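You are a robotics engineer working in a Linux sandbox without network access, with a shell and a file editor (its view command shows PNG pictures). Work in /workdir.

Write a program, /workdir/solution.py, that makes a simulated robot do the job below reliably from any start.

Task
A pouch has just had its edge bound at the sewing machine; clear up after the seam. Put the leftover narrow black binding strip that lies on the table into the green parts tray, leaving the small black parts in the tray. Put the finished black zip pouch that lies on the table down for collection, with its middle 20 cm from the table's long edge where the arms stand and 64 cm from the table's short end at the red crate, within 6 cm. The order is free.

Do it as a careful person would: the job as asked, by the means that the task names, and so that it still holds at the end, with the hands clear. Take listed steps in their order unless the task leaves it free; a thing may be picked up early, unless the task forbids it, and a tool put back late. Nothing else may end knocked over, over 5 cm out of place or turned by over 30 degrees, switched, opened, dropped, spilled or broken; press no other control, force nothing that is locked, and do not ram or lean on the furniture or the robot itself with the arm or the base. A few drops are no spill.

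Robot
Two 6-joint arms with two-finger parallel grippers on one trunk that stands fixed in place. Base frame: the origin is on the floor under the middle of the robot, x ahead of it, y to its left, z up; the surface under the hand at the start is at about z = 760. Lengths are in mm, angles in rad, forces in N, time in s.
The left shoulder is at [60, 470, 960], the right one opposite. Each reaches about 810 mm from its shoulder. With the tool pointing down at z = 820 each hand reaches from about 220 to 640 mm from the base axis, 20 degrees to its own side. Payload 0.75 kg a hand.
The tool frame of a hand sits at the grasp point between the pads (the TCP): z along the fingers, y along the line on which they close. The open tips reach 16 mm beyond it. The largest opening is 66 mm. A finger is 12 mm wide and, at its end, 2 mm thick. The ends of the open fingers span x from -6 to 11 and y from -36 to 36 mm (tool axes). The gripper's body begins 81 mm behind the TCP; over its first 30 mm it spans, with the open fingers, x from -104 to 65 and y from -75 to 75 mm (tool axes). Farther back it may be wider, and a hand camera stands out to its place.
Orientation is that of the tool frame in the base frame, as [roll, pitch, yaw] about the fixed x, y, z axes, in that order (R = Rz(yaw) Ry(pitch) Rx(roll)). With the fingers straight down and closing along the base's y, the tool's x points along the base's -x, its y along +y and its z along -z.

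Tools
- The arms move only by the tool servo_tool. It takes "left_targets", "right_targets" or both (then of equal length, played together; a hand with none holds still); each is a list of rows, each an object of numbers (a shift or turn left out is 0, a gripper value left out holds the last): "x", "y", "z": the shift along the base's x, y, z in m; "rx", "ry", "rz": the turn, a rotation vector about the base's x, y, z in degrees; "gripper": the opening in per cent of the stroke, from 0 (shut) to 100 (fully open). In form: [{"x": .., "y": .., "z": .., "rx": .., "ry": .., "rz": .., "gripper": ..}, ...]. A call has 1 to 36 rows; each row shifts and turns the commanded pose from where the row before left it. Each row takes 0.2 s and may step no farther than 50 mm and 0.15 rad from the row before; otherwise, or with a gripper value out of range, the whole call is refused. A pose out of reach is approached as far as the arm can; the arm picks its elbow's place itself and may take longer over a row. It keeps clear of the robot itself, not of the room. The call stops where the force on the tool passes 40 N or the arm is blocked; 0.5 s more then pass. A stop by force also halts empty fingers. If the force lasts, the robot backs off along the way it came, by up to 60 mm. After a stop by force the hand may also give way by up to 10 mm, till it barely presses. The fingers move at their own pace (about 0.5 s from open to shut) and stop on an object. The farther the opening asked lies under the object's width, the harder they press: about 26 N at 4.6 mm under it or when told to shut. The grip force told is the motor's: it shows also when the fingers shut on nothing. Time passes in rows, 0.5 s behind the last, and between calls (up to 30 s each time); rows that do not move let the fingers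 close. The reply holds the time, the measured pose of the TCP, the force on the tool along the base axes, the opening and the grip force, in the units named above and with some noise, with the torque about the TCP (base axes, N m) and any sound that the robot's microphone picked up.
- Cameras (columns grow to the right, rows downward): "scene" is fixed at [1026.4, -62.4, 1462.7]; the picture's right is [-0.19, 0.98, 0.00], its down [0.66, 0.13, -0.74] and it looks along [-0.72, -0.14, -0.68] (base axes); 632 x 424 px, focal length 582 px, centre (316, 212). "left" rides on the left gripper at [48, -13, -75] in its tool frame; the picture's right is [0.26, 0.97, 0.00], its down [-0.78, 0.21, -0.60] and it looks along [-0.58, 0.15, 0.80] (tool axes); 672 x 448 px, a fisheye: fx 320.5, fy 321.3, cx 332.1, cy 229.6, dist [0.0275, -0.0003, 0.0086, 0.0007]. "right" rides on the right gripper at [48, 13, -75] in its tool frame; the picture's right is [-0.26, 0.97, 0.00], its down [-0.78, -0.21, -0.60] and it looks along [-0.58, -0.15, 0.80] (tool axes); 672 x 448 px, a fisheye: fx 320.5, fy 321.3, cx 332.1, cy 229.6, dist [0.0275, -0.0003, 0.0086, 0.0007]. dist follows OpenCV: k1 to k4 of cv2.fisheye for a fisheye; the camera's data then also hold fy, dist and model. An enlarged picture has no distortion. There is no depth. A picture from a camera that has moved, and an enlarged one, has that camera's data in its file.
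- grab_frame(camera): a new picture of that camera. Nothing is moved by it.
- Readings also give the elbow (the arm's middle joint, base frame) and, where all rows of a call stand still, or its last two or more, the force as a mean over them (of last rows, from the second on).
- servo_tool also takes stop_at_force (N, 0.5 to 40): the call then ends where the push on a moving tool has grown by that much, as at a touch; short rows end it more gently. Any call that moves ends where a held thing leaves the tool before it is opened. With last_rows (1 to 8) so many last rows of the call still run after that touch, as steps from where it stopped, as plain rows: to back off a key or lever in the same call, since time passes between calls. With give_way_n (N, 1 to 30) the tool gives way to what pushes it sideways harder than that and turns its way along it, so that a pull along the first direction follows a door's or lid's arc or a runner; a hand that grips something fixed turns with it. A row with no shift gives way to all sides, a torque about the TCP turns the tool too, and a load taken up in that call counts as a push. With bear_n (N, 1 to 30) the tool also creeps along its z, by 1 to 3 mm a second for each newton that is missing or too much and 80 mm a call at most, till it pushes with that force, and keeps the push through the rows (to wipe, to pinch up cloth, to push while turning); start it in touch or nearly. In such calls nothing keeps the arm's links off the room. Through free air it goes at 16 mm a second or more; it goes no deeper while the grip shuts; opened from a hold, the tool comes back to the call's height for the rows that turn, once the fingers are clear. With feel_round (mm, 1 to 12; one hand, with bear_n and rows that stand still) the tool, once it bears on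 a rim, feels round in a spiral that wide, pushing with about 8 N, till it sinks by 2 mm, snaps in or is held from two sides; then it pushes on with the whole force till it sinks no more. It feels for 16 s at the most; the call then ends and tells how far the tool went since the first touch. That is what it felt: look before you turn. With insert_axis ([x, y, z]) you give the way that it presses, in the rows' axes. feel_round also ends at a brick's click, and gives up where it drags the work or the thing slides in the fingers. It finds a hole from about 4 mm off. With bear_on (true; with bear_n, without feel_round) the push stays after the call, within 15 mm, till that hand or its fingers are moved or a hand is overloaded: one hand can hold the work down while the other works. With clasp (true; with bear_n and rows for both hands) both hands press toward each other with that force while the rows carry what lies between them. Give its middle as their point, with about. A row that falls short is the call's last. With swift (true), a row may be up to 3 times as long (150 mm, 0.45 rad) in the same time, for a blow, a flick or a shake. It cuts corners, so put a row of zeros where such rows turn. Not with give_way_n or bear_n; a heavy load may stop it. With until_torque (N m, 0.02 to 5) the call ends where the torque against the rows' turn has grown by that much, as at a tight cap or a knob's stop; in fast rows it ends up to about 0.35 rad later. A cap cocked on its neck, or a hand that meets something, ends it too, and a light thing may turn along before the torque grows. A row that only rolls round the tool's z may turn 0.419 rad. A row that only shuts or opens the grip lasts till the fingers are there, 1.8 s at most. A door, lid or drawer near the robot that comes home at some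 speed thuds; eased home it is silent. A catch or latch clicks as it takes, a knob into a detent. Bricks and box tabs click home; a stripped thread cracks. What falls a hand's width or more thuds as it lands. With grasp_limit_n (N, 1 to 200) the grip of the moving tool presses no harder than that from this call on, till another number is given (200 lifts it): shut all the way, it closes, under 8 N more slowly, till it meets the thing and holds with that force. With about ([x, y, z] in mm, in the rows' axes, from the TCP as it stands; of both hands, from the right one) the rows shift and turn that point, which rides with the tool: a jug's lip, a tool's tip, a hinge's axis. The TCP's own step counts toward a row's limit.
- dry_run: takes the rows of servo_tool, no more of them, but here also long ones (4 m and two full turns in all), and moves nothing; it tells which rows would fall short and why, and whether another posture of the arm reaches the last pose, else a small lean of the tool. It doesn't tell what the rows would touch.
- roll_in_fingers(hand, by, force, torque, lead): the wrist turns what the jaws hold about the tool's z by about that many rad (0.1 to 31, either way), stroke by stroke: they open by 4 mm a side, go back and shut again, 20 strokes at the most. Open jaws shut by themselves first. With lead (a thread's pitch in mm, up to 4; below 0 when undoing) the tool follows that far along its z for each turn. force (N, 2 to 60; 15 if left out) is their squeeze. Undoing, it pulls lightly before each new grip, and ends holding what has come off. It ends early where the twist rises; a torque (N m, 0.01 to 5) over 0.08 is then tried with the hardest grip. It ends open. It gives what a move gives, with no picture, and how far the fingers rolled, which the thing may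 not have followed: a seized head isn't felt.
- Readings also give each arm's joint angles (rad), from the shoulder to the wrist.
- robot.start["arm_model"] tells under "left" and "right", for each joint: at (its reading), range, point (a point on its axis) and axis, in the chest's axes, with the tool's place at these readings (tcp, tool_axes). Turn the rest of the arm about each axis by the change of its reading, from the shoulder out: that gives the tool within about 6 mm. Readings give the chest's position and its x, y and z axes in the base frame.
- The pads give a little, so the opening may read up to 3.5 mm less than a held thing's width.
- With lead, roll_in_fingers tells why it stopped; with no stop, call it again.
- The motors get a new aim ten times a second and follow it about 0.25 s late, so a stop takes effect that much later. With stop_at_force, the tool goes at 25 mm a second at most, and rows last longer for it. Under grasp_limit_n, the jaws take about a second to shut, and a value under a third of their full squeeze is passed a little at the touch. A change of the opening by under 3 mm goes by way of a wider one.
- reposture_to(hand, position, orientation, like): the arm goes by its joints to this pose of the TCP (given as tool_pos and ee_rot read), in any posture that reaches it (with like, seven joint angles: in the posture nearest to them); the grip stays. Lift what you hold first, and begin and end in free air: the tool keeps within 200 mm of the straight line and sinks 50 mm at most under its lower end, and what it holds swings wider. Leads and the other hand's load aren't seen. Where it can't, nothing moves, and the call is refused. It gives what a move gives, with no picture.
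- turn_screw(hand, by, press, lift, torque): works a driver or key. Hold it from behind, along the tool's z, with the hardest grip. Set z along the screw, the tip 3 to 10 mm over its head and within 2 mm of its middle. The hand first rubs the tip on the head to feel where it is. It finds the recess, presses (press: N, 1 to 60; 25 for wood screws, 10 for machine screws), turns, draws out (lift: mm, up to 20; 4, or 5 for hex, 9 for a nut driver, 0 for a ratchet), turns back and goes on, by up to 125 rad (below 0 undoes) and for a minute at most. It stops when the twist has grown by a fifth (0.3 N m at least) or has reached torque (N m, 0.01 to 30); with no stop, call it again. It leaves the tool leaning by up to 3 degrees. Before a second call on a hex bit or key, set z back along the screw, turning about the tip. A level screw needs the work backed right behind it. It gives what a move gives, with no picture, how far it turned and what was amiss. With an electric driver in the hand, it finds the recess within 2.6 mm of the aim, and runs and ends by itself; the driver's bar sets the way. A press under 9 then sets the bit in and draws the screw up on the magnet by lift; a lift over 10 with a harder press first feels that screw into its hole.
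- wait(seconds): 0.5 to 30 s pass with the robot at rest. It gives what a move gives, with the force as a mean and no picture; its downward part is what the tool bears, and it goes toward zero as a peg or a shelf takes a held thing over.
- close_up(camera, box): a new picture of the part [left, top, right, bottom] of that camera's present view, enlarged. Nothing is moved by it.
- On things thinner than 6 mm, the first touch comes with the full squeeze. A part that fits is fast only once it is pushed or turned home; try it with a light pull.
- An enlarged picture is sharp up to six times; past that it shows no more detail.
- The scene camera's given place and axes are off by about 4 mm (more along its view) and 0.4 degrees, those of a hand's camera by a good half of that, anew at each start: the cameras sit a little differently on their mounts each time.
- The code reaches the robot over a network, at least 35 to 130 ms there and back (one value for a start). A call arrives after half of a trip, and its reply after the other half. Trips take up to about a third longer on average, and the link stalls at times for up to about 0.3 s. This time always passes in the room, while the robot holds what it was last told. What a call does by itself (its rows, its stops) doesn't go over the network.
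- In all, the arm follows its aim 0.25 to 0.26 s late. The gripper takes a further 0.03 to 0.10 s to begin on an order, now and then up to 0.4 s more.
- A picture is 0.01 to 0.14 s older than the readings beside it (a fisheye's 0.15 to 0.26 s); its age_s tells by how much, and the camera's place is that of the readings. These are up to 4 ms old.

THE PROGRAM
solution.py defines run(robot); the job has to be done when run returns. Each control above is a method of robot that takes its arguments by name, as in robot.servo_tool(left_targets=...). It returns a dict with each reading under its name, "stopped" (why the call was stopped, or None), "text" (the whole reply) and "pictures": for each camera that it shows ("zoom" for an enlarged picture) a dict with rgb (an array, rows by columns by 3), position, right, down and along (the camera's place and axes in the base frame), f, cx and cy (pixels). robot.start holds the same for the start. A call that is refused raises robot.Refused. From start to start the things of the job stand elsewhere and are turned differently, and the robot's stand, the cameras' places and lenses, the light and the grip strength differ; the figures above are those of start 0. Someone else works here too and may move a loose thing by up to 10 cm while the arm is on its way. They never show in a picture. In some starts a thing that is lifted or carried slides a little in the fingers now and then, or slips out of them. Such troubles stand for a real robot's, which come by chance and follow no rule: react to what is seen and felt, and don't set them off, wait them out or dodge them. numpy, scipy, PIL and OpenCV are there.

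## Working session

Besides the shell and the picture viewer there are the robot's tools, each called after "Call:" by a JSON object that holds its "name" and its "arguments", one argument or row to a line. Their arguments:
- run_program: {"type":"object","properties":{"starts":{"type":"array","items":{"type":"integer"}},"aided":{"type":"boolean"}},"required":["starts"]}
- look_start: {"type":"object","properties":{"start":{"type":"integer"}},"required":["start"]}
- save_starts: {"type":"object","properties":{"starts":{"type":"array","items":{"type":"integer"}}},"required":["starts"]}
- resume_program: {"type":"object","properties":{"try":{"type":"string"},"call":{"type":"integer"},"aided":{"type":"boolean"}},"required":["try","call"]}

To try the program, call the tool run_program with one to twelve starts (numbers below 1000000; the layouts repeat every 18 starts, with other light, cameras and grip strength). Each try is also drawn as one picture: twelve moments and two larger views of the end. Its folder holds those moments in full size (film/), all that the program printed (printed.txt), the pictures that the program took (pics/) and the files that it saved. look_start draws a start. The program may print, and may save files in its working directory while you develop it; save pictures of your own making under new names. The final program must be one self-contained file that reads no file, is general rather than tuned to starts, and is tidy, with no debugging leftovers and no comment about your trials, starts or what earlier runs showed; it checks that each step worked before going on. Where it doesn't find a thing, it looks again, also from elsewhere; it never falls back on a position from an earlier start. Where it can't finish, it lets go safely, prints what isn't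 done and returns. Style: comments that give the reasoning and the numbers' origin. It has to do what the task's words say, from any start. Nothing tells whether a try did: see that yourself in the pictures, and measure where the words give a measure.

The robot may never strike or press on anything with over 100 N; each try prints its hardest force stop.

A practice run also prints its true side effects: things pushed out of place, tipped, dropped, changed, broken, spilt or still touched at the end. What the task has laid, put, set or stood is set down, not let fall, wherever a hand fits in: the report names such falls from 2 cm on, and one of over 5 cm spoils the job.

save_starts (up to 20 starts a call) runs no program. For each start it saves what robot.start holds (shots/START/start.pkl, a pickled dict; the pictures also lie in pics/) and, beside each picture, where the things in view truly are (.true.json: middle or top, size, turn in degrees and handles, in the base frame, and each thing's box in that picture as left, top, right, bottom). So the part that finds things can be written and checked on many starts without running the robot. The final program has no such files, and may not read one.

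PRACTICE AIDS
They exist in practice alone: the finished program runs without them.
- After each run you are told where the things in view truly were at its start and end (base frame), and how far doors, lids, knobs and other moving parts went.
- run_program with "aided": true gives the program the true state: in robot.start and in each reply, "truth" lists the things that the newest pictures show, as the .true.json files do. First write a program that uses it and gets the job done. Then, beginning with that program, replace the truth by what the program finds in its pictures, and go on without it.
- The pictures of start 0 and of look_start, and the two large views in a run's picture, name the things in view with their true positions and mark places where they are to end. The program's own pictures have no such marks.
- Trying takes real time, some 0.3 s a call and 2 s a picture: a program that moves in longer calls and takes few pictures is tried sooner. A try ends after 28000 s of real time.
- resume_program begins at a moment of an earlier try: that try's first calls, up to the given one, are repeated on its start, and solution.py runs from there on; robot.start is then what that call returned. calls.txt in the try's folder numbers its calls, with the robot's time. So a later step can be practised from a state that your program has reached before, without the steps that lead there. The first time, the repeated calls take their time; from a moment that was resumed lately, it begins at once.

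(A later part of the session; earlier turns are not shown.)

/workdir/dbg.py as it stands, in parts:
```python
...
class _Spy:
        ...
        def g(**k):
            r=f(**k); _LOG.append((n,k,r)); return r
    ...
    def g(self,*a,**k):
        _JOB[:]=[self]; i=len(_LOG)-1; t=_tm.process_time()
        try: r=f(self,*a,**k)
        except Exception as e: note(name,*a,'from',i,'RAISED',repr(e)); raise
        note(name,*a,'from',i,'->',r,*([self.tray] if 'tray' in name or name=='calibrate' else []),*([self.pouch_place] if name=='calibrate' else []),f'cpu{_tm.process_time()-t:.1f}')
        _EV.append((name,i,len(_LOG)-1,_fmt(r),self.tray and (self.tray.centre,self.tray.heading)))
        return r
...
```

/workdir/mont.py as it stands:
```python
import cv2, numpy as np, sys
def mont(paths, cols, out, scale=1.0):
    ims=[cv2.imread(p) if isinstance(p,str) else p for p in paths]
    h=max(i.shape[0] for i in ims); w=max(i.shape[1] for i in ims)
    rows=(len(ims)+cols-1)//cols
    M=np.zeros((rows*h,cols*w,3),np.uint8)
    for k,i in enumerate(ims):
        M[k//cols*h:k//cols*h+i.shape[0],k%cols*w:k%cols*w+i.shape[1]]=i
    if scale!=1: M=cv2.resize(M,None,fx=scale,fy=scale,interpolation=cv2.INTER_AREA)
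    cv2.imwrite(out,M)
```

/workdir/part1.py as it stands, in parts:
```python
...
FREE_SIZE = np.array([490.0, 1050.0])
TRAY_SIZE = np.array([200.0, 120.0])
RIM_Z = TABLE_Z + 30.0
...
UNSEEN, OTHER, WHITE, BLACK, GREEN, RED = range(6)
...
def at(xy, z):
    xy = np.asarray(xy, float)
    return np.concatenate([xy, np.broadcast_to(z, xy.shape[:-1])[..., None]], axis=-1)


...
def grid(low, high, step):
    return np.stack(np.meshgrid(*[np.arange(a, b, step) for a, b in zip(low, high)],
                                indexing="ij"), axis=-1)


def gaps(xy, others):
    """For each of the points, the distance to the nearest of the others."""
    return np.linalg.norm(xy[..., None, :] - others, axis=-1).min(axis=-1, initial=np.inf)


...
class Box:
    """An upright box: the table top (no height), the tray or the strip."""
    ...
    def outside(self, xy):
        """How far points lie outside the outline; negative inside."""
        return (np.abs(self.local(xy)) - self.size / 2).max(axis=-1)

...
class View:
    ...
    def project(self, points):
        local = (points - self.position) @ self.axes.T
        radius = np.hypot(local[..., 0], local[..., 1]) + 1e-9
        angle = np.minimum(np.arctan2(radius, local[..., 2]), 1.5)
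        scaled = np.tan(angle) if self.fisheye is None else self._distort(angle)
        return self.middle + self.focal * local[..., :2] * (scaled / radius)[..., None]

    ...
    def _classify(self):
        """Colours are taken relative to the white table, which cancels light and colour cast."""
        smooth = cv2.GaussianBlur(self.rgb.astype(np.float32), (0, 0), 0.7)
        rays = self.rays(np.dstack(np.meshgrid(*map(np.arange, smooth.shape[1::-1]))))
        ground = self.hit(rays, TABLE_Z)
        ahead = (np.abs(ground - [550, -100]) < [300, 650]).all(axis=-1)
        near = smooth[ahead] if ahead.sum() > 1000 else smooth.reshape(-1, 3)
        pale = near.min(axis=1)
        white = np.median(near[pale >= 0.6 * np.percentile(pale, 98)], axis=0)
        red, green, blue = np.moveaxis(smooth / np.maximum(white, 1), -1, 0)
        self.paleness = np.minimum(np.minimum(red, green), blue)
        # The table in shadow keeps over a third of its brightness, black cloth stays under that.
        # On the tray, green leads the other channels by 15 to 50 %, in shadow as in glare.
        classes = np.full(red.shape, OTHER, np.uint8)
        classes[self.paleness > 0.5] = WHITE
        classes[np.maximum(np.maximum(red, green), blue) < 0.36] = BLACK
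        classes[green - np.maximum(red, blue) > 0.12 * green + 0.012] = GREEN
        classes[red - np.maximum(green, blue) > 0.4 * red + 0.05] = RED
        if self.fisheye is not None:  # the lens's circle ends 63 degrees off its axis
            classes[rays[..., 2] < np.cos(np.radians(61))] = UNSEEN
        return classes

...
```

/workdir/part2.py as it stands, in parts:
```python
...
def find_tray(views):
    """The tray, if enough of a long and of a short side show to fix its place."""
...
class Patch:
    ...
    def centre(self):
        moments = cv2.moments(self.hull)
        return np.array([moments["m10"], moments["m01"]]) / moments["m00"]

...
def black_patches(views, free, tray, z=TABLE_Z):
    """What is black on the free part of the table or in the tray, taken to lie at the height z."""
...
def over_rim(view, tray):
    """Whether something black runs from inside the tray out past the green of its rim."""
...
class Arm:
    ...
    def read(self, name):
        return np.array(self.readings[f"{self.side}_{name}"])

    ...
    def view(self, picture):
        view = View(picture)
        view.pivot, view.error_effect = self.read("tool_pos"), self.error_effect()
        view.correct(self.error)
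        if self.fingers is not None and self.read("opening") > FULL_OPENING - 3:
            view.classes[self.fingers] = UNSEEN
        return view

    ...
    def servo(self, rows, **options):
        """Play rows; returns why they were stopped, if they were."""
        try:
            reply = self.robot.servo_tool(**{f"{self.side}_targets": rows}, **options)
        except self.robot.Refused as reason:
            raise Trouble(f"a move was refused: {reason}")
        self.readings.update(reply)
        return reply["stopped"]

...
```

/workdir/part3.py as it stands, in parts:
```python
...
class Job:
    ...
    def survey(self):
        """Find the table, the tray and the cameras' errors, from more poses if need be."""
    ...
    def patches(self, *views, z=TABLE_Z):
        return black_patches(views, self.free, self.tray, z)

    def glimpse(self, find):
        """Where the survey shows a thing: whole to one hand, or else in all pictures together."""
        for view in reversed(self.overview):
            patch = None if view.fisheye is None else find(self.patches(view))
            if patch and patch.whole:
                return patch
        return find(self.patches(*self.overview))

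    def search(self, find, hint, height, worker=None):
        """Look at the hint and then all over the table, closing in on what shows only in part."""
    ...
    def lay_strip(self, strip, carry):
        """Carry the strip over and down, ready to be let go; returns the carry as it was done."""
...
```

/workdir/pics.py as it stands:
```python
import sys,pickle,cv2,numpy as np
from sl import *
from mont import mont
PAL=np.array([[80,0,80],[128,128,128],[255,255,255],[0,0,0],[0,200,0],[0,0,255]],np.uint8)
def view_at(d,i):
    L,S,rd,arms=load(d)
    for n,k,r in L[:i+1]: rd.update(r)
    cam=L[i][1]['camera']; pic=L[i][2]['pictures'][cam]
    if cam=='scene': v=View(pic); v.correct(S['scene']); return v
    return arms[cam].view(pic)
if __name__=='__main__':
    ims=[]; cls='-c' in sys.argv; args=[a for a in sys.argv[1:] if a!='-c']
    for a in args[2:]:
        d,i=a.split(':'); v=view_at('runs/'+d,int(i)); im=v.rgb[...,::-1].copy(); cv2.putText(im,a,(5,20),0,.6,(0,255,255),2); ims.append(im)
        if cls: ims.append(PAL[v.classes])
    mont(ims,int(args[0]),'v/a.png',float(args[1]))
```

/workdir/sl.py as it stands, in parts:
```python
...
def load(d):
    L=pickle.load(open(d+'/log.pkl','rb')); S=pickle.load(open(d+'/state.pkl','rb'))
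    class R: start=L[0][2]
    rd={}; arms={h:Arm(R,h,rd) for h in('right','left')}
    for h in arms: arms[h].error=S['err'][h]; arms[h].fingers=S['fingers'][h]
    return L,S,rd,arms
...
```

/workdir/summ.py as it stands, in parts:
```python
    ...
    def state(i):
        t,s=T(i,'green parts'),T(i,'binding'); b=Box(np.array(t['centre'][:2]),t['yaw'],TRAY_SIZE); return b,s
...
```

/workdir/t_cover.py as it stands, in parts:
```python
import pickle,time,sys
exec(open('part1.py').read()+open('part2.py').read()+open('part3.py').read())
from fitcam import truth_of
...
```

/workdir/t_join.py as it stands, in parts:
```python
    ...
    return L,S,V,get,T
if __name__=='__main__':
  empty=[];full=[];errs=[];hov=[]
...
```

View /workdir/runs/019_start229/film.png

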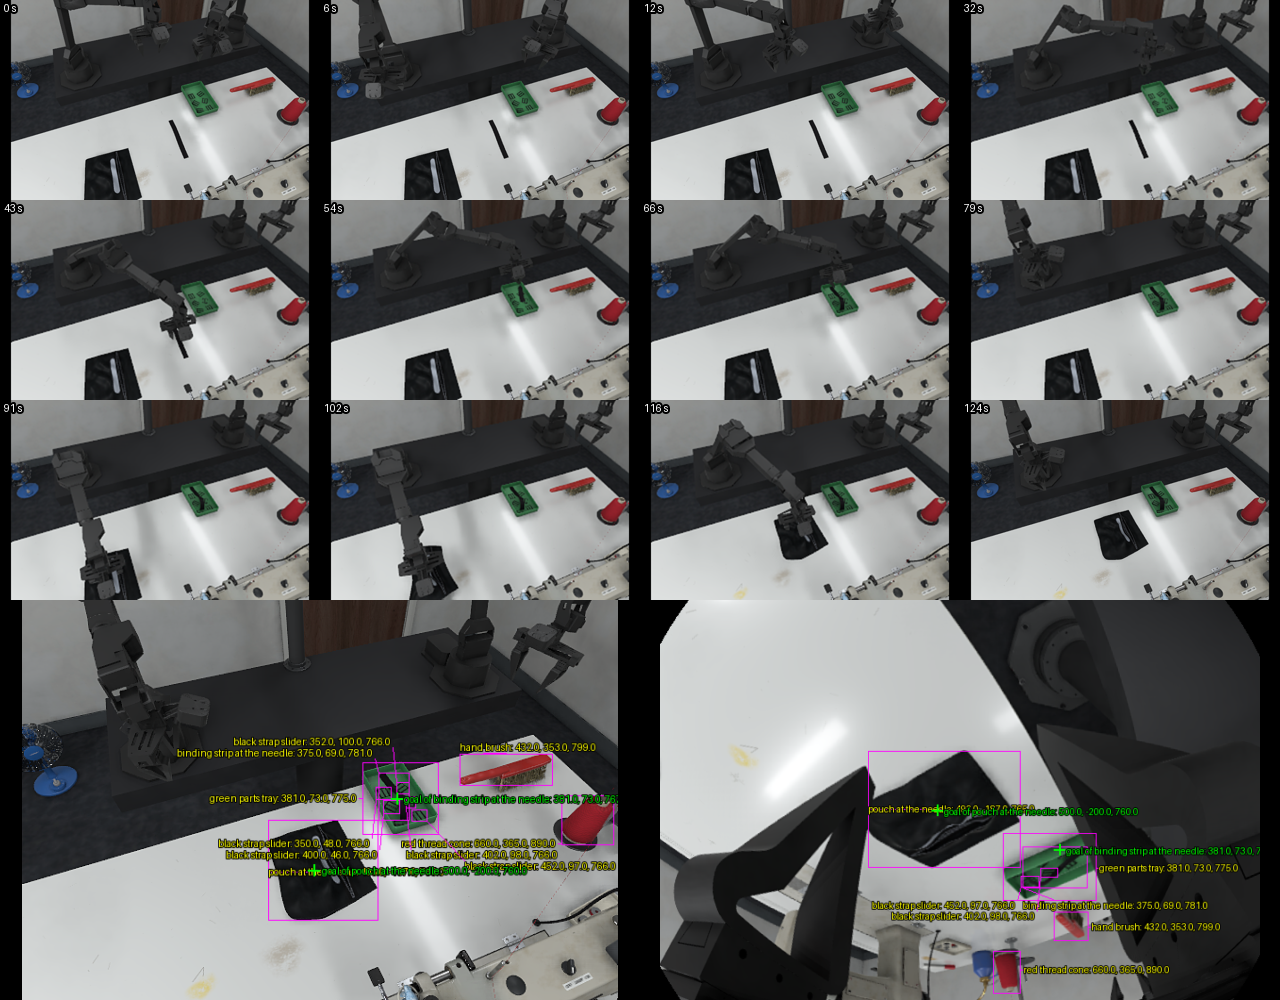

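```bash
cd /workdir && cut -c1-220 runs/019_start229/notes.txt; ls runs/019_start229 runs/019_start229/film; grep -l RAISED runs/01[89]*/notes.txt
```

```text
[10] calibrate .. from 10 -> True Box([375.  74.],178.9) [ 495.4 -197. ] cpu11.1
[10] survey from 0 -> None cpu12.3
[10] glimpse find_strip from 10 -> Patch([ 545. -120.],-4,a3628,w20,True) cpu0.2
[10] plan Patch([ 545. -120.],-4,a3628,w20,True) from 10 -> Carry(right,[ 546. -119.],s0,h-5,l10,16,to tray[375.  74.]h-1) cpu0.0
[13] search find_strip Patch([ 545. -120.],-4,a3628,w20,True) 170 right from 10 -> Patch([ 549. -120.],-4,a3944,w21,True) cpu0.4
[13] plan Patch([ 549. -120.],-4,a3944,w21,True) from 13 -> Carry(right,[ 549. -120.],s0,h-5,l10,16,to tray[375.  74.]h-1) cpu0.0
[15] look_at_tray right from 13 -> view Box([379.  72.],-1.3) cpu0.6
[15] plan Patch([ 549. -120.],-4,a3944,w21,True) from 15 -> Carry(right,[ 549. -120.],s0,h-5,l10,16,to tray[379.  72.]h-1) cpu0.0
[18] strip_under_hand Patch([ 549. -120.],-4,a3944,w21,True) grip 0 from 17 -> [ 548.9 -120.7] cpu0.4
[26] pinch_strip Patch([ 549. -120.],-4,a3944,w21,True) Carry(right,[ 549. -120.],s0,h-5,l10,16,to tray[379.  72.]h-1) 0 from 15 -> None cpu0.4
[34] tray_has_moved from 31 -> False Box([379.  72.],-1.3) cpu0.9
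[40] lay_strip Patch([ 549. -120.],-4,a3944,w21,True) Carry(right,[ 549. -120.],s0,h-5,l10,16,to tray[379.  72.]h-1) from 26 -> Carry(right,[ 549. -120.],s0,h-5,l10,16,to tray[379.  72.]h-1) cpu1.0
[47] look_at_tray from 44 -> view Box([373.  68.],179.2) cpu0.7
[47] strip_is_in from 44 -> True cpu0.9
[47] stow_strip from 10 -> None cpu3.7
[47] glimpse find_pouch from 47 -> Patch([ 621. -449.],-7,a41692,w196,True) cpu0.5
[50] search find_pouch Patch([ 621. -449.],-7,a41692,w196,True) 300 from 47 -> Patch([ 617. -444.],-9,a41712,w194,True) cpu0.4
[50] plan_pouch Patch([ 617. -444.],-9,a41712,w194,True) 0 from 50 -> (..) cpu0.0
[65] pinch_pouch Patch([ 617. -444.],-9,a41712,w194,True) right axes 0 from 50 -> None cpu0.3
[75] release_pouch right from 71 -> None cpu0.2
[78] search find_pouch Box([ 497. -197.],0.4) 300 from 76 -> Patch([ 491. -194.],-4,a41348,w192,True) cpu0.3
[78] place_pouch from 47 -> None cpu1.6
[79] clear_hands from 78 -> None cpu0.0
runs/019_start229:
calls.txt
film
film.png
log.pkl
notes.txt
pics
printed.txt
solution.py
state.pkl

runs/019_start229/film:
00_0s.png
01_6s.png
02_12s.png
03_32s.png
04_43s.png
05_54s.png
06_66s.png
07_79s.png
08_91s.png
09_102s.png
10_116s.png
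11_124s.png
```

```bash
cd /workdir && cat > trays.py <<'E'
import sys,glob,re,cv2,numpy as np
from pics import *
ims=[]
for pat in sys.argv[1:]:
  for d in sorted(glob.glob(f'runs/{pat}*')):
    N=open(d+'/notes.txt').read(); m=re.findall(r'\[(\d+)\] strip_is_in',N)
    if not m: continue
    i=int(m[-1]); v=view_at(d,i); S=pickle.load(open(d+'/state.pkl','rb'))
    c,h=[e[4] for e in S['ev'] if e[0]=='strip_is_in'][-1]; b=Box(c,h,TRAY_SIZE)
    xy=c+grid([-135,-85],[135,85],0.65)@b.axes
    p=v.project(at(xy,RIM_Z)).astype(np.float32)
    im=cv2.remap(v.rgb[...,::-1],p[...,0].copy(),p[...,1].copy(),cv2.INTER_CUBIC)
    im=np.ascontiguousarray(im); cv2.putText(im,d.split('start')[1],(5,20),0,.6,(0,0,255),2); ims.append(im)
mont(ims,6,'v/a.png',1.0)
E
python trays.py 018 019
```

```text
(no output)
```

View /workdir/v/a.png

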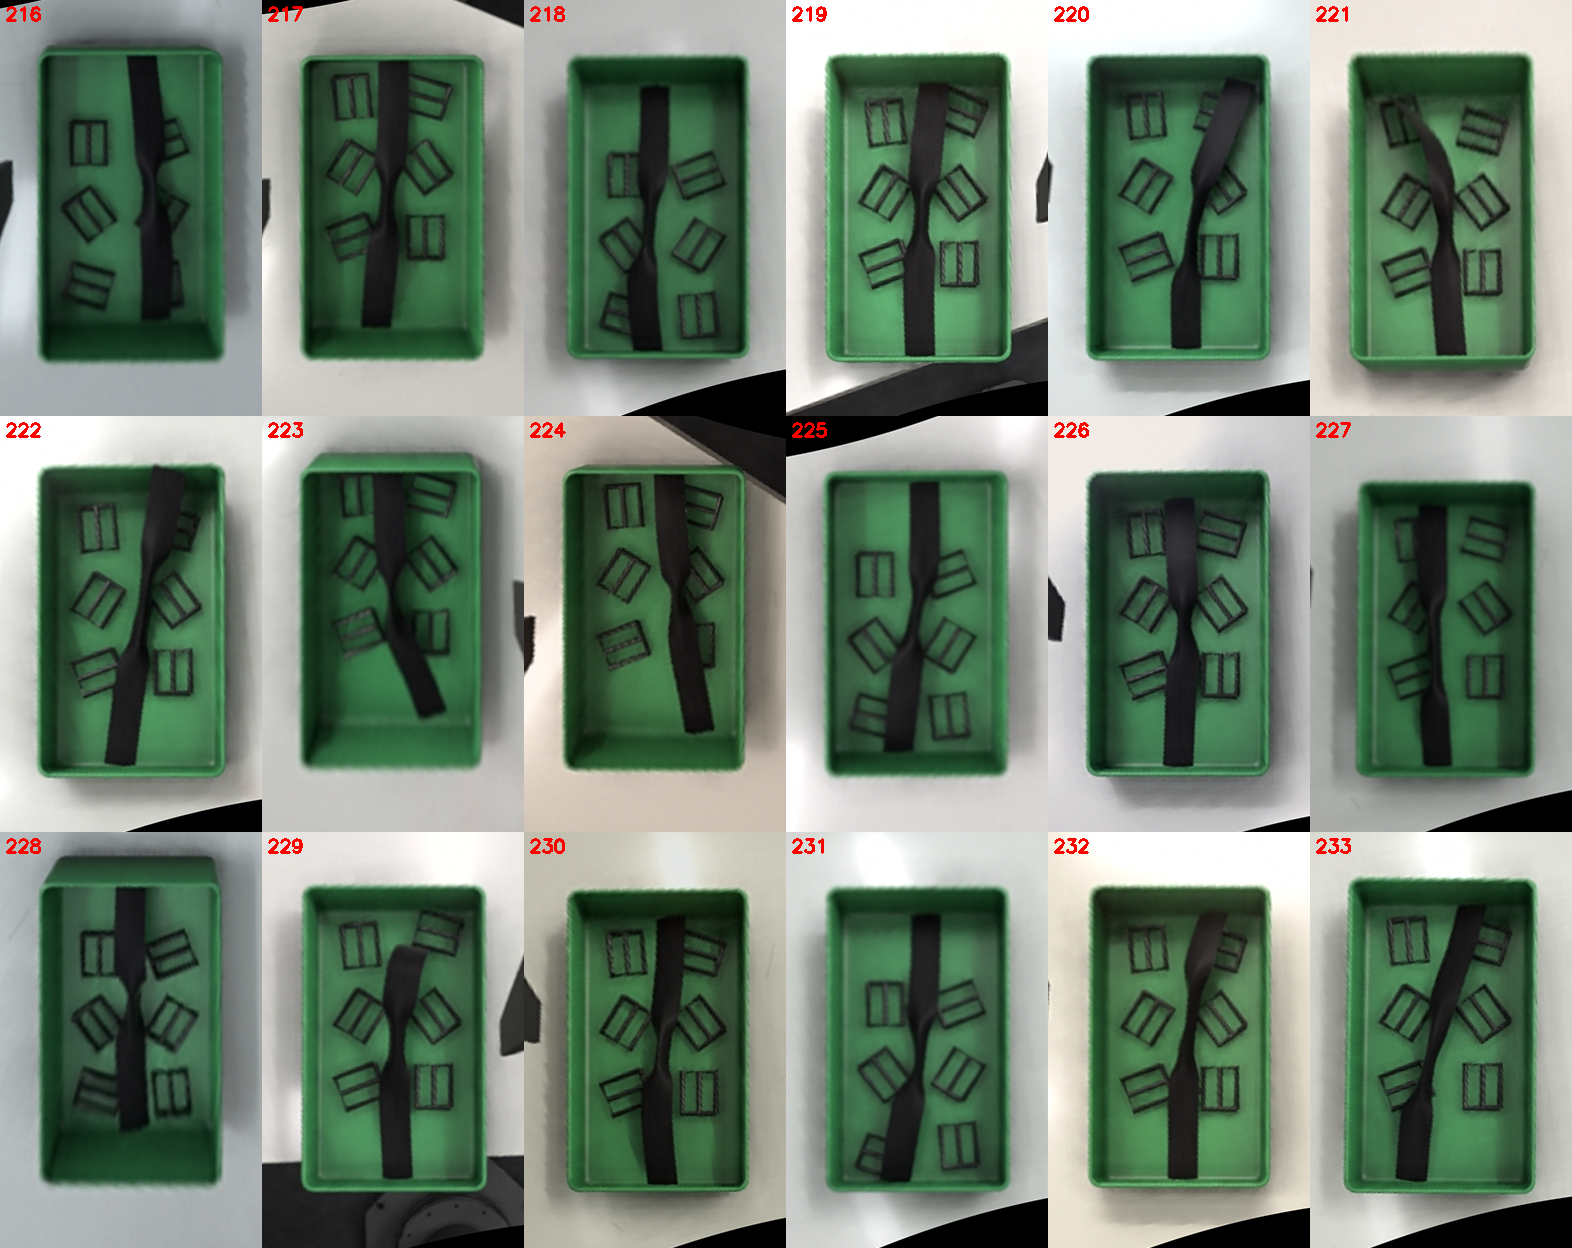

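```bash
cd /workdir && cat > t_edge.py <<'E'
from pics import *
d='runs/017_start184'; L,S,rd,arms=load(d); free=Box(*S['free'],FREE_SIZE); tray=Box(np.array([493.,150]),83.9,TRAY_SIZE,RIM_Z)
for i in (87,89,91,94,96,99,102):
    v=view_at(d,i)
    P=black_patches([v],free,tray)
    print(i,[(p.centre.round(),round(p.heading),p.area,round(p.width),round(p.length),p.whole) for p in P])
E
python t_edge.py; python pics.py 2 1.0 017_start184:91 017_start184:94 017_start184:99 017_start184:44
```

```text
87 [(array([ 573., -317.]), 9, np.float64(27008.0), 90, 225, np.False_)]
89 [(array([ 568., -314.]), -11, np.float64(20504.0), 90, 226, np.False_), (array([ 582., -378.]), -27, np.float64(916.0), 20, 65, np.False_)]
91 [(array([ 582., -364.]), -14, np.float64(46172.0), 205, 247, np.True_)]
94 [(array([ 507., -351.]), 102, np.float64(16808.0), 86, 213, np.False_)]
96 [(array([ 566., -352.]), -14, np.float64(36708.0), 160, 239, np.False_)]
99 []
102 [(array([ 487., -330.]), 79, np.float64(10800.0), 60, 188, np.False_), (array([ 628., -431.]), 16, np.float64(4036.0), 48, 131, np.False_)]
```

View /workdir/v/a.png

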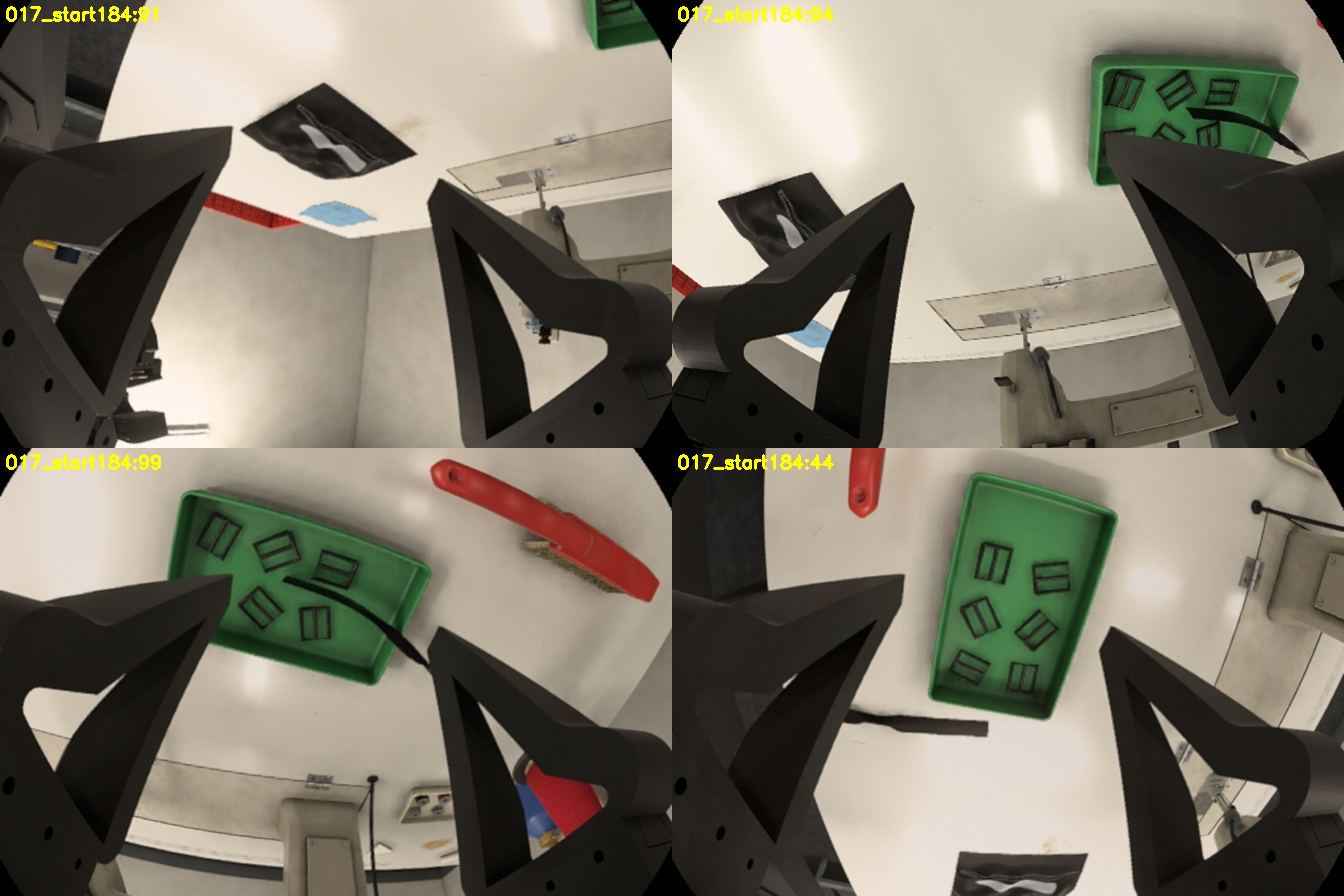

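```bash
cd /workdir && python pics.py 2 1.0 -c 017_start184:99 && python - <<'E'
from pics import *
v=view_at('runs/017_start184',99)
for x,y in ((300,136),(330,145),(350,155),(370,168),(390,182),(410,198),(260,110),(300,180),(380,120),(420,125)):
    print((x,y),v.rgb[y,x],v.classes[y,x])
print(v.rgb[250,300])
E
```

```text
(300, 136) [10 18  8] 4
(330, 145) [ 9 16  7] 4
(350, 155) [14 21 12] 4
(370, 168) [ 7 12  6] 4
(390, 182) [12 10  8] 3
(410, 198) [12  9  7] 3
(260, 110) [43 55 39] 4
(300, 180) [42 57 39] 4
(380, 120) [58 97 57] 4
(420, 125) [35 79 40] 4
[194 184 165]
```

View /workdir/v/a.png

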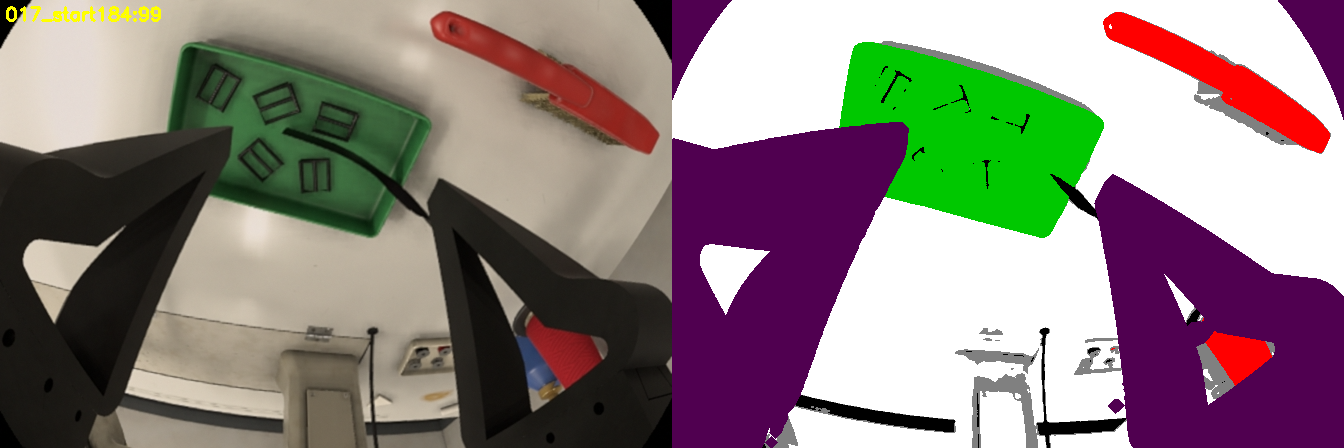

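```bash
cd /workdir && cat > t_dark.py <<'E'
import glob,re
from pics import *
src=open('part1.py').read()
rows=[]
for d in sorted(glob.glob('runs/01[5-9]_start*')):
    L,S,rd,arms=load(d); N=open(d+'/notes.txt').read()
    first=int(re.search(r'\[(\d+)\] lay_strip.*',N)[1]) if 'lay_strip' in N else 0
    m=[int(x) for x in re.findall(r'\[(\d+)\] look_at_tray',N)]
    out=[]
    for i in m:
        v=view_at(d,i); sm=cv2.GaussianBlur(v.rgb.astype(np.float32),(0,0),.7)
        white=np.median(sm[v.classes==WHITE],axis=0); g=sm[...,1]/white[1]
        G=ndimage.binary_erosion(v.classes==GREEN,iterations=1)
        B=ndimage.binary_opening((v.classes==GREEN)&(g<0.15),iterations=1).sum()
        out.append(f'{np.percentile(g[G],[.1,1,5]).round(2)} n<.15:{B}')
    print(d[5:],*out)
E
python t_dark.py | cut -c1-170
```

```text
015_start144 [0.15 0.2  0.26] n<.15:0 [0.13 0.17 0.25] n<.15:26
015_start148 [0.17 0.2  0.24] n<.15:0 [0.16 0.19 0.24] n<.15:0 [0.12 0.18 0.23] n<.15:71
015_start150 [0.16 0.19 0.22] n<.15:5 [0.16 0.19 0.23] n<.15:18 [0.12 0.17 0.22] n<.15:61
015_start151 [0.13 0.18 0.26] n<.15:0 [0.14 0.18 0.23] n<.15:8 [0.12 0.15 0.22] n<.15:8
015_start154 [0.11 0.17 0.25] n<.15:91 [0.14 0.19 0.22] n<.15:23
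015_start156 [0.15 0.19 0.26] n<.15:0 [0.15 0.19 0.26] n<.15:0 [0.15 0.19 0.24] n<.15:11
015_start160 [0.18 0.23 0.3 ] n<.15:0 [0.15 0.19 0.25] n<.15:31 [0.17 0.21 0.28] n<.15:0
016_start162 [0.16 0.2  0.26] n<.15:0 [0.16 0.21 0.26] n<.15:0 [0.12 0.18 0.25] n<.15:20
016_start163 [0.13 0.18 0.24] n<.15:5 [0.1  0.16 0.21] n<.15:169 [0.13 0.19 0.24] n<.15:0 [0.1  0.14 0.2 ] n<.15:199
016_start165 [0.09 0.16 0.21] n<.15:180 [0.15 0.18 0.23] n<.15:22 [0.1  0.17 0.22] n<.15:123 [0.12 0.16 0.21] n<.15:74
016_start166 [0.16 0.19 0.24] n<.15:8 [0.16 0.2  0.24] n<.15:5 [0.11 0.17 0.22] n<.15:177
016_start167 [0.13 0.18 0.26] n<.15:34 [0.13 0.18 0.23] n<.15:16
016_start170 [0.14 0.17 0.22] n<.15:11 [0.12 0.17 0.21] n<.15:33 [0.13 0.17 0.22] n<.15:24 [0.14 0.18 0.24] n<.15:0 [0.11 0.16 0.21] n<.15:61
016_start171 [0.12 0.17 0.22] n<.15:87 [0.13 0.18 0.23] n<.15:60 [0.12 0.16 0.21] n<.15:119 [0.13 0.18 0.24] n<.15:45 [0.14 0.18 0.24] n<.15:41 [0.11 0.15 0.2 ] n<.15:173
016_start175 [0.14 0.19 0.25] n<.15:23 [0.15 0.24 0.31] n<.15:0
017_start181 [0.1  0.16 0.22] n<.15:50 [0.11 0.16 0.23] n<.15:101 [0.11 0.16 0.23] n<.15:27 [0.1  0.15 0.21] n<.15:157
017_start182 [0.12 0.18 0.24] n<.15:59 [0.11 0.16 0.22] n<.15:106
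017_start184 [0.16 0.19 0.24] n<.15:0 [0.15 0.19 0.24] n<.15:36 [0.13 0.18 0.24] n<.15:28
018_start216 [0.11 0.15 0.21] n<.15:47 [0.14 0.18 0.24] n<.15:29
018_start217 [0.12 0.16 0.22] n<.15:27 [0.12 0.16 0.22] n<.15:53
018_start218 [0.13 0.19 0.25] n<.15:45 [0.11 0.17 0.23] n<.15:79
018_start219 [0.11 0.17 0.25] n<.15:76 [0.14 0.19 0.26] n<.15:10
018_start220 [0.16 0.19 0.23] n<.15:0 [0.16 0.19 0.24] n<.15:0 [0.14 0.18 0.23] n<.15:19
018_start221 [0.14 0.2  0.27] n<.15:14 [0.12 0.18 0.24] n<.15:39
019_start222 [0.15 0.19 0.22] n<.15:16 [0.15 0.19 0.22] n<.15:21 [0.11 0.15 0.2 ] n<.15:265
019_start223 [0.13 0.18 0.22] n<.15:20 [0.11 0.14 0.19] n<.15:225 [0.1  0.14 0.2 ] n<.15:144
019_start224 [0.13 0.16 0.23] n<.15:20 [0.09 0.15 0.21] n<.15:112
019_start225 [0.17 0.22 0.27] n<.15:0 [0.17 0.22 0.28] n<.15:8 [0.16 0.2  0.26] n<.15:5
019_start226 [0.15 0.21 0.25] n<.15:0 [0.15 0.19 0.23] n<.15:24
019_start227 [0.13 0.19 0.24] n<.15:71 [0.16 0.19 0.24] n<.15:5 [0.11 0.15 0.21] n<.15:146
019_start228 [0.15 0.2  0.26] n<.15:0 [0.16 0.2  0.26] n<.15:0 [0.15 0.19 0.25] n<.15:0
019_start229 [0.15 0.2  0.27] n<.15:0 [0.14 0.18 0.24] n<.15:11
019_start230 [0.11 0.15 0.21] n<.15:144 [0.11 0.15 0.21] n<.15:181 [0.1  0.14 0.19] n<.15:119
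019_start231 [0.16 0.2  0.26] n<.15:12 [0.13 0.19 0.24] n<.15:35
019_start232 [0.14 0.18 0.25] n<.15:37 [0.14 0.17 0.24] n<.15:101 [0.14 0.17 0.22] n<.15:32
019_start233 [0.14 0.18 0.25] n<.15:35 [0.12 0.16 0.22] n<.15:107
```

```bash
cd /workdir && python - <<'E'
def sub(f,a,b):
    s=open(f).read(); assert s.count(a)==1,(f,a,s.count(a)); open(f,'w').write(s.replace(a,b))
sub('part1.py','''        # On the tray, green leads the other channels by 15 to 50 %, in shadow as in glare.
''','''        # On the tray, green leads the other channels by 15 to 50 %, in shadow as in glare, and
        # stays over 0.17; what is darker is black cloth that takes on the tray's colour.
''')
sub('part1.py','''        classes[green - np.maximum(red, blue) > 0.12 * green + 0.012] = GREEN''','''        classes[(green - np.maximum(red, blue) > 0.12 * green + 0.012) & (green > 0.15)] = GREEN''')
E
python t_edge.py; python pics.py 2 1.0 -c 017_start184:99 017_start184:89
cat > t_in.py <<'E'
import glob,re
from pics import *
for d in sorted(glob.glob('runs/01[5-9]_start*')):
    L,S,rd,arms=load(d); out=[]; free=Box(*S['free'],FREE_SIZE)
    for name,a,i,res,t in S['ev']:
        if name!='look_at_tray' or L[i][0]!='grab_frame': continue
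        v=view_at(d,i); tray=Box(*t,TRAY_SIZE,RIM_Z); t2=find_tray([v])
        P=[p for p in black_patches([v],free,tray,RIM_Z) if tray.outside(p.centre)<0]
        was=[e[3] for e in S['ev'] if e[0]=='strip_is_in' and e[2]==i]
        out.append(f"{i}:{was[0][0] if was else '-'} d{np.linalg.norm(t2.centre-tray.centre):.0f} {[(int(p.area),round(p.length)) for p in P]}{' RIM' if over_rim(v,tray) else ''}")
    print(d[5:],' | '.join(out))
E
python t_in.py
```

```text
87 [(array([ 573., -317.]), 9, np.float64(27008.0), 90, 225, np.False_)]
89 [(array([ 568., -314.]), -11, np.float64(20504.0), 90, 226, np.False_), (array([ 582., -378.]), -27, np.float64(916.0), 20, 65, np.False_)]
91 [(array([ 582., -364.]), -14, np.float64(46172.0), 205, 247, np.True_)]
94 [(array([ 507., -351.]), 102, np.float64(16808.0), 86, 213, np.False_), (array([522., 223.]), 68, np.float64(1512.0), 13, 168, np.True_)]
96 [(array([ 566., -352.]), -14, np.float64(36708.0), 160, 239, np.False_)]
99 []
102 [(array([ 487., -330.]), 79, np.float64(10800.0), 60, 188, np.False_), (array([ 628., -431.]), 16, np.float64(4036.0), 48, 131, np.False_)]
015_start144 15:- d3 [] | 49:T d0 [(3028, 170)]
015_start148 45:F d0 [] | 49:- d0 [] | 89:T d0 [(3120, 179)]
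015_start150 49:F d2 [] | 53:- d2 [] | 88:T d0 [(2692, 178)]
015_start151 45:F d0 [] | 50:- d3 [] | 81:T d0 [(2360, 157)]
015_start154 15:- d0 [] | 53:T d0 [(2788, 173)]
015_start156 42:F d1 [] | 46:- d3 [] | 79:T d0 [(2916, 160)]
015_start160 43:F d4 [] | 47:- d1 [] | 79:T d0 [(3540, 192)]
016_start162 15:- d1 [] | 36:- d0 [] | 68:T d0 [(2936, 166)]
016_start163 16:- d2 [] | 37:F d0 [] RIM | 70:- d1 [] | 105:T d0 [(2520, 177)]
016_start165 15:- d4 [] | 23:F d0 [] | 28:- d4 [] | 59:T d0 [(3008, 175)]
016_start166 44:F d0 [] | 48:- d0 [] | 82:F d0 [(2920, 185)] RIM
016_start167 15:- d0 [] | 59:T d0 [(3176, 164)]
016_start170 15:- d1 [] | 50:F d0 [(3568, 206)] RIM | 64:F d0 [(3484, 201)] RIM | 90:- d0 [] | 123:T d0 [(2644, 166)]
016_start171 44:F d1 [] | 49:- d2 [] | 68:F d0 [(3340, 188)] RIM | 94:F d0 [] | 98:- d0 [] | 136:T d0 [(2644, 168)]
016_start175 15:- d2 [] | 53:F d0 [(3652, 174)] RIM
017_start181 16:- d4 [] | 38:F d0 [] | 72:- d1 [] | 107:T d0 [(2740, 176)]
017_start182 42:- d0 [] | 72:T d0 [(2728, 175)]
017_start184 44:F d1 [] | 48:- d1 [] | 87:F d0 [] RIM
018_start216 15:- d1 [] | 50:T d0 [(3088, 169)]
018_start217 16:- d2 [] | 50:T d0 [(2940, 171)]
018_start218 43:- d1 [] | 72:T d0 [(2628, 170)]
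018_start219 15:- d7 [] | 46:T d0 [(3056, 176)]
018_start220 45:F d1 [] | 49:- d0 [] | 83:T d0 [(2868, 176)]
018_start221 15:- d0 [] | 49:T d0 [(2360, 164)]
019_start222 44:F d1 [] | 48:- d1 [] | 81:T d0 [(3528, 191)]
019_start223 40:F d0 [] | 45:- d5 [] | 78:T d0 [(2648, 157)]
019_start224 15:- d1 [] | 50:T d0 [(2876, 167)]
019_start225 43:F d1 [] | 47:- d1 [] | 80:T d0 [(2800, 175)]
019_start226 16:- d2 [] | 49:T d0 [(4152, 191)]
019_start227 43:F d0 [] | 48:- d0 [] | 83:T d0 [(2532, 169)]
019_start228 46:F d0 [] | 51:- d1 [] | 84:T d0 [(2888, 154)]
019_start229 15:- d8 [] | 47:T d0 [(2644, 151)]
019_start230 41:F d0 [] | 45:- d1 [] | 85:T d0 [(2860, 174)]
019_start231 42:- d3 [] | 73:T d0 [(2856, 174)]
019_start232 41:F d6 [] | 45:- d1 [] | 78:T d0 [(2572, 174)]
019_start233 46:- d1 [] | 78:T d1 [(2828, 184)]
```

View /workdir/v/a.png

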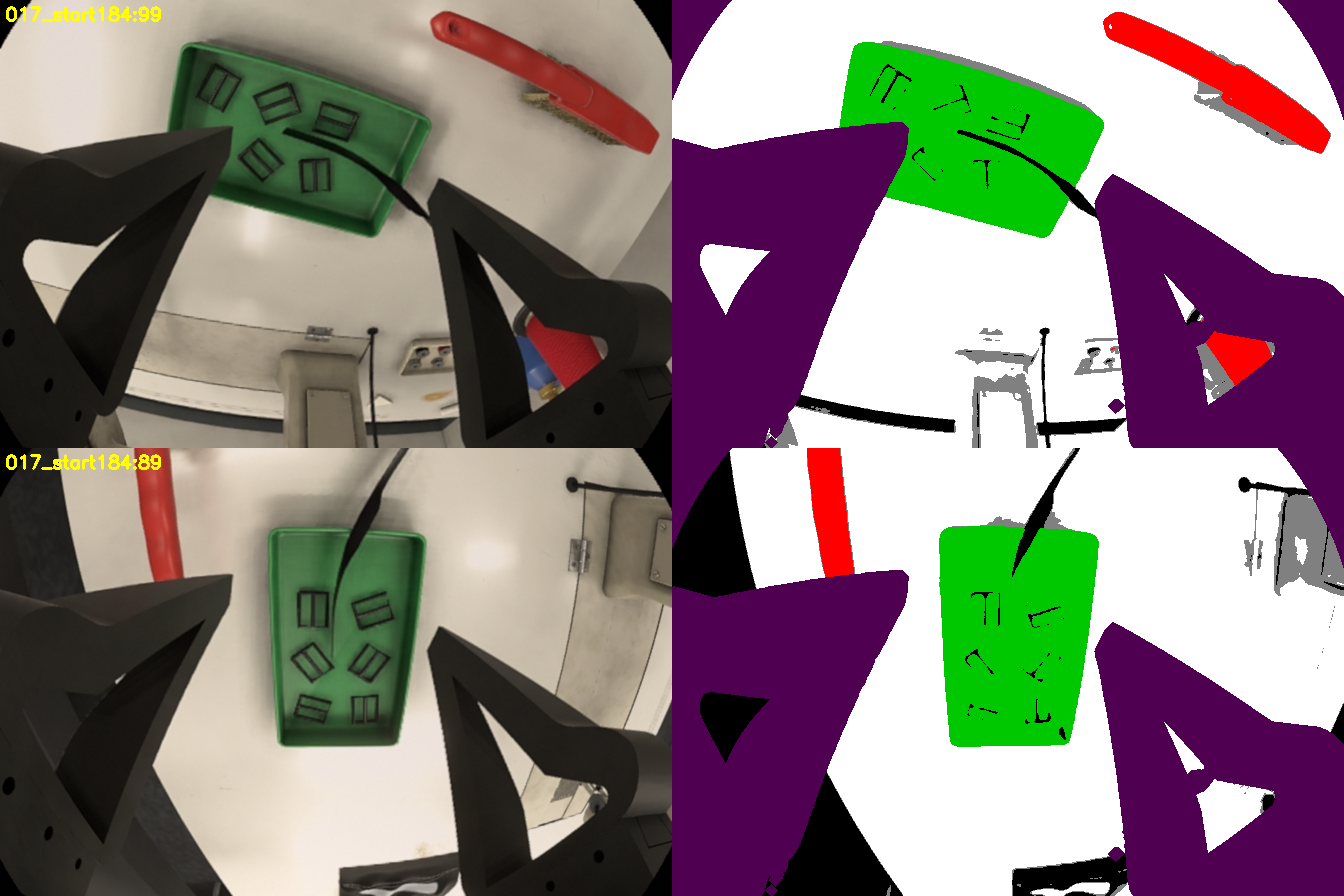

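```bash
cd /workdir && cat > t_sur.py <<'E'
import glob,sys,pickle,numpy as np
from multiprocessing import Pool
exec(open('part1.py').read()+open('part2.py').read()+open('part3.py').read())
def one(d):
    L=pickle.load(open(d+'/log.pkl','rb')); S=pickle.load(open(d+'/state.pkl','rb'))
    class R:
        start=L[0][2]; Refused=ValueError; i=0
        def nxt(s,n):
            s.i+=1; assert L[s.i][0]==n,(s.i,n); return L[s.i][2]
        def servo_tool(s,**k): return s.nxt('servo_tool')
        def grab_frame(s,**k): return s.nxt('grab_frame')
    j=Job(R()); j.survey()
    c,h=[e[4] for e in S['ev'] if e[0]=='calibrate'][-1]
    s,p=j.glimpse(find_strip),j.glimpse(find_pouch)
    extra=0
    for v in j.overview:
        if v.fisheye is None: continue
        extra+=sum(1 for q in j.patches(v) if j.tray.outside(q.centre)<25 and gaps(q.centre,s.points)>30)
    return f"{d[5:]} tray d{np.linalg.norm(j.tray.centre-c):.1f} place d{np.linalg.norm(j.pouch_place-S['place']):.1f} strip {s.centre.round()} {s.whole} pouch {p.centre.round()} {p.whole} false {extra}"
if __name__=='__main__':
    with Pool(4) as P: print('\n'.join(P.map(one,sorted(glob.glob('runs/01[89]_start*')))))
E
nproc; time python t_sur.py
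```

```text
2
018_start216 tray d0.1 place d0.0 strip [ 496. -117.] True pouch [ 573. -445.] True false 0
018_start217 tray d0.0 place d0.0 strip [497. -70.] True pouch [ 571. -399.] True false 0
018_start218 tray d0.0 place d0.0 strip [496. -19.] True pouch [ 566. -351.] True false 0
018_start219 tray d0.0 place d0.0 strip [ 546. -119.] True pouch [ 624. -448.] True false 0
018_start220 tray d0.0 place d0.0 strip [498. -18.] True pouch [ 572. -348.] True false 0
018_start221 tray d0.0 place d0.0 strip [ 546. -118.] True pouch [ 626. -454.] True false 0
019_start222 tray d0.0 place d0.0 strip [494. -16.] True pouch [ 561. -350.] True false 1
019_start223 tray d0.0 place d0.0 strip [540. -74.] True pouch [ 616. -406.] True false 2
019_start224 tray d0.0 place d0.0 strip [ 547. -118.] True pouch [ 625. -446.] True false 0
019_start225 tray d0.0 place d0.0 strip [ 500. -119.] True pouch [ 579. -444.] True false 0
019_start226 tray d0.0 place d0.0 strip [ 495. -120.] True pouch [ 576. -447.] True false 1
019_start227 tray d0.0 place d0.0 strip [500. -17.] True pouch [ 576. -342.] True false 0
019_start228 tray d0.0 place d0.0 strip [ 496. -119.] True pouch [ 571. -447.] True false 0
019_start229 tray d0.0 place d0.0 strip [ 545. -120.] True pouch [ 621. -449.] True false 0
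019_start230 tray d0.0 place d0.0 strip [495. -69.] True pouch [ 571. -399.] True false 0
019_start231 tray d0.0 place d0.0 strip [497. -68.] True pouch [ 578. -394.] True false 0
019_start232 tray d0.0 place d0.0 strip [494. -19.] True pouch [ 570. -348.] True false 0
019_start233 tray d0.0 place d0.0 strip [500. -20.] True pouch [ 574. -349.] True false 0
real	2m52.485s
user	5m26.314s
sys	0m1.980s
```

```bash
cd /workdir && cat > t_false.py <<'E'
from pics import *
import sl
for d in ('019_start222','019_start223','019_start226'):
    L,S,rd,arms=load('runs/'+d); free=Box(*S['free'],FREE_SIZE); tray=Box(*[e[4] for e in S['ev'] if e[0]=='calibrate'][-1],TRAY_SIZE,RIM_Z)
    for i in range(0,11):
        n,k,r=L[i]; rd.update(r)
        if n=='servo_tool': continue
        for cam in ('left','right'):
            if cam not in r.get('pictures',{}): continue
            v=arms[cam].view(r['pictures'][cam]); 
            if i==0: v.classes[arms[cam].fingers]=UNSEEN
            P=[p for p in black_patches([v],free,tray) if tray.outside(p.centre)<25]
            if P: print(d,i,cam,[(p.centre.round(),round(tray.outside(p.centre)),int(p.area),round(p.width),round(p.length),p.whole) for p in P])
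E
python t_false.py; cp part1.py v/part1_floor.py; sed -i 's/(green > 0.15)/(green > 0.0)/' part1.py; echo without; python t_false.py; cp v/part1_floor.py part1.py
```

```text
019_start222 5 left [(array([412., 166.]), 2, 896, 9, 140, np.True_)]
019_start223 0 left [(array([446., 118.]), 3, 1880, 13, 178, np.True_)]
019_start223 5 left [(array([447., 118.]), 2, 1876, 13, 177, np.True_)]
019_start226 5 left [(array([447., -31.]), -8, 812, 17, 54, np.True_)]
without
019_start222 5 left [(array([412., 166.]), 2, 896, 9, 140, np.True_)]
019_start223 0 left [(array([446., 118.]), 3, 1880, 13, 178, np.True_)]
019_start223 5 left [(array([447., 118.]), 2, 1876, 13, 177, np.True_)]
019_start226 5 left [(array([447., -31.]), -8, 812, 17, 54, np.True_)]
```

```bash
cd /workdir && python pics.py 2 1.0 -c 019_start223:5
```

```text
(no output)
```

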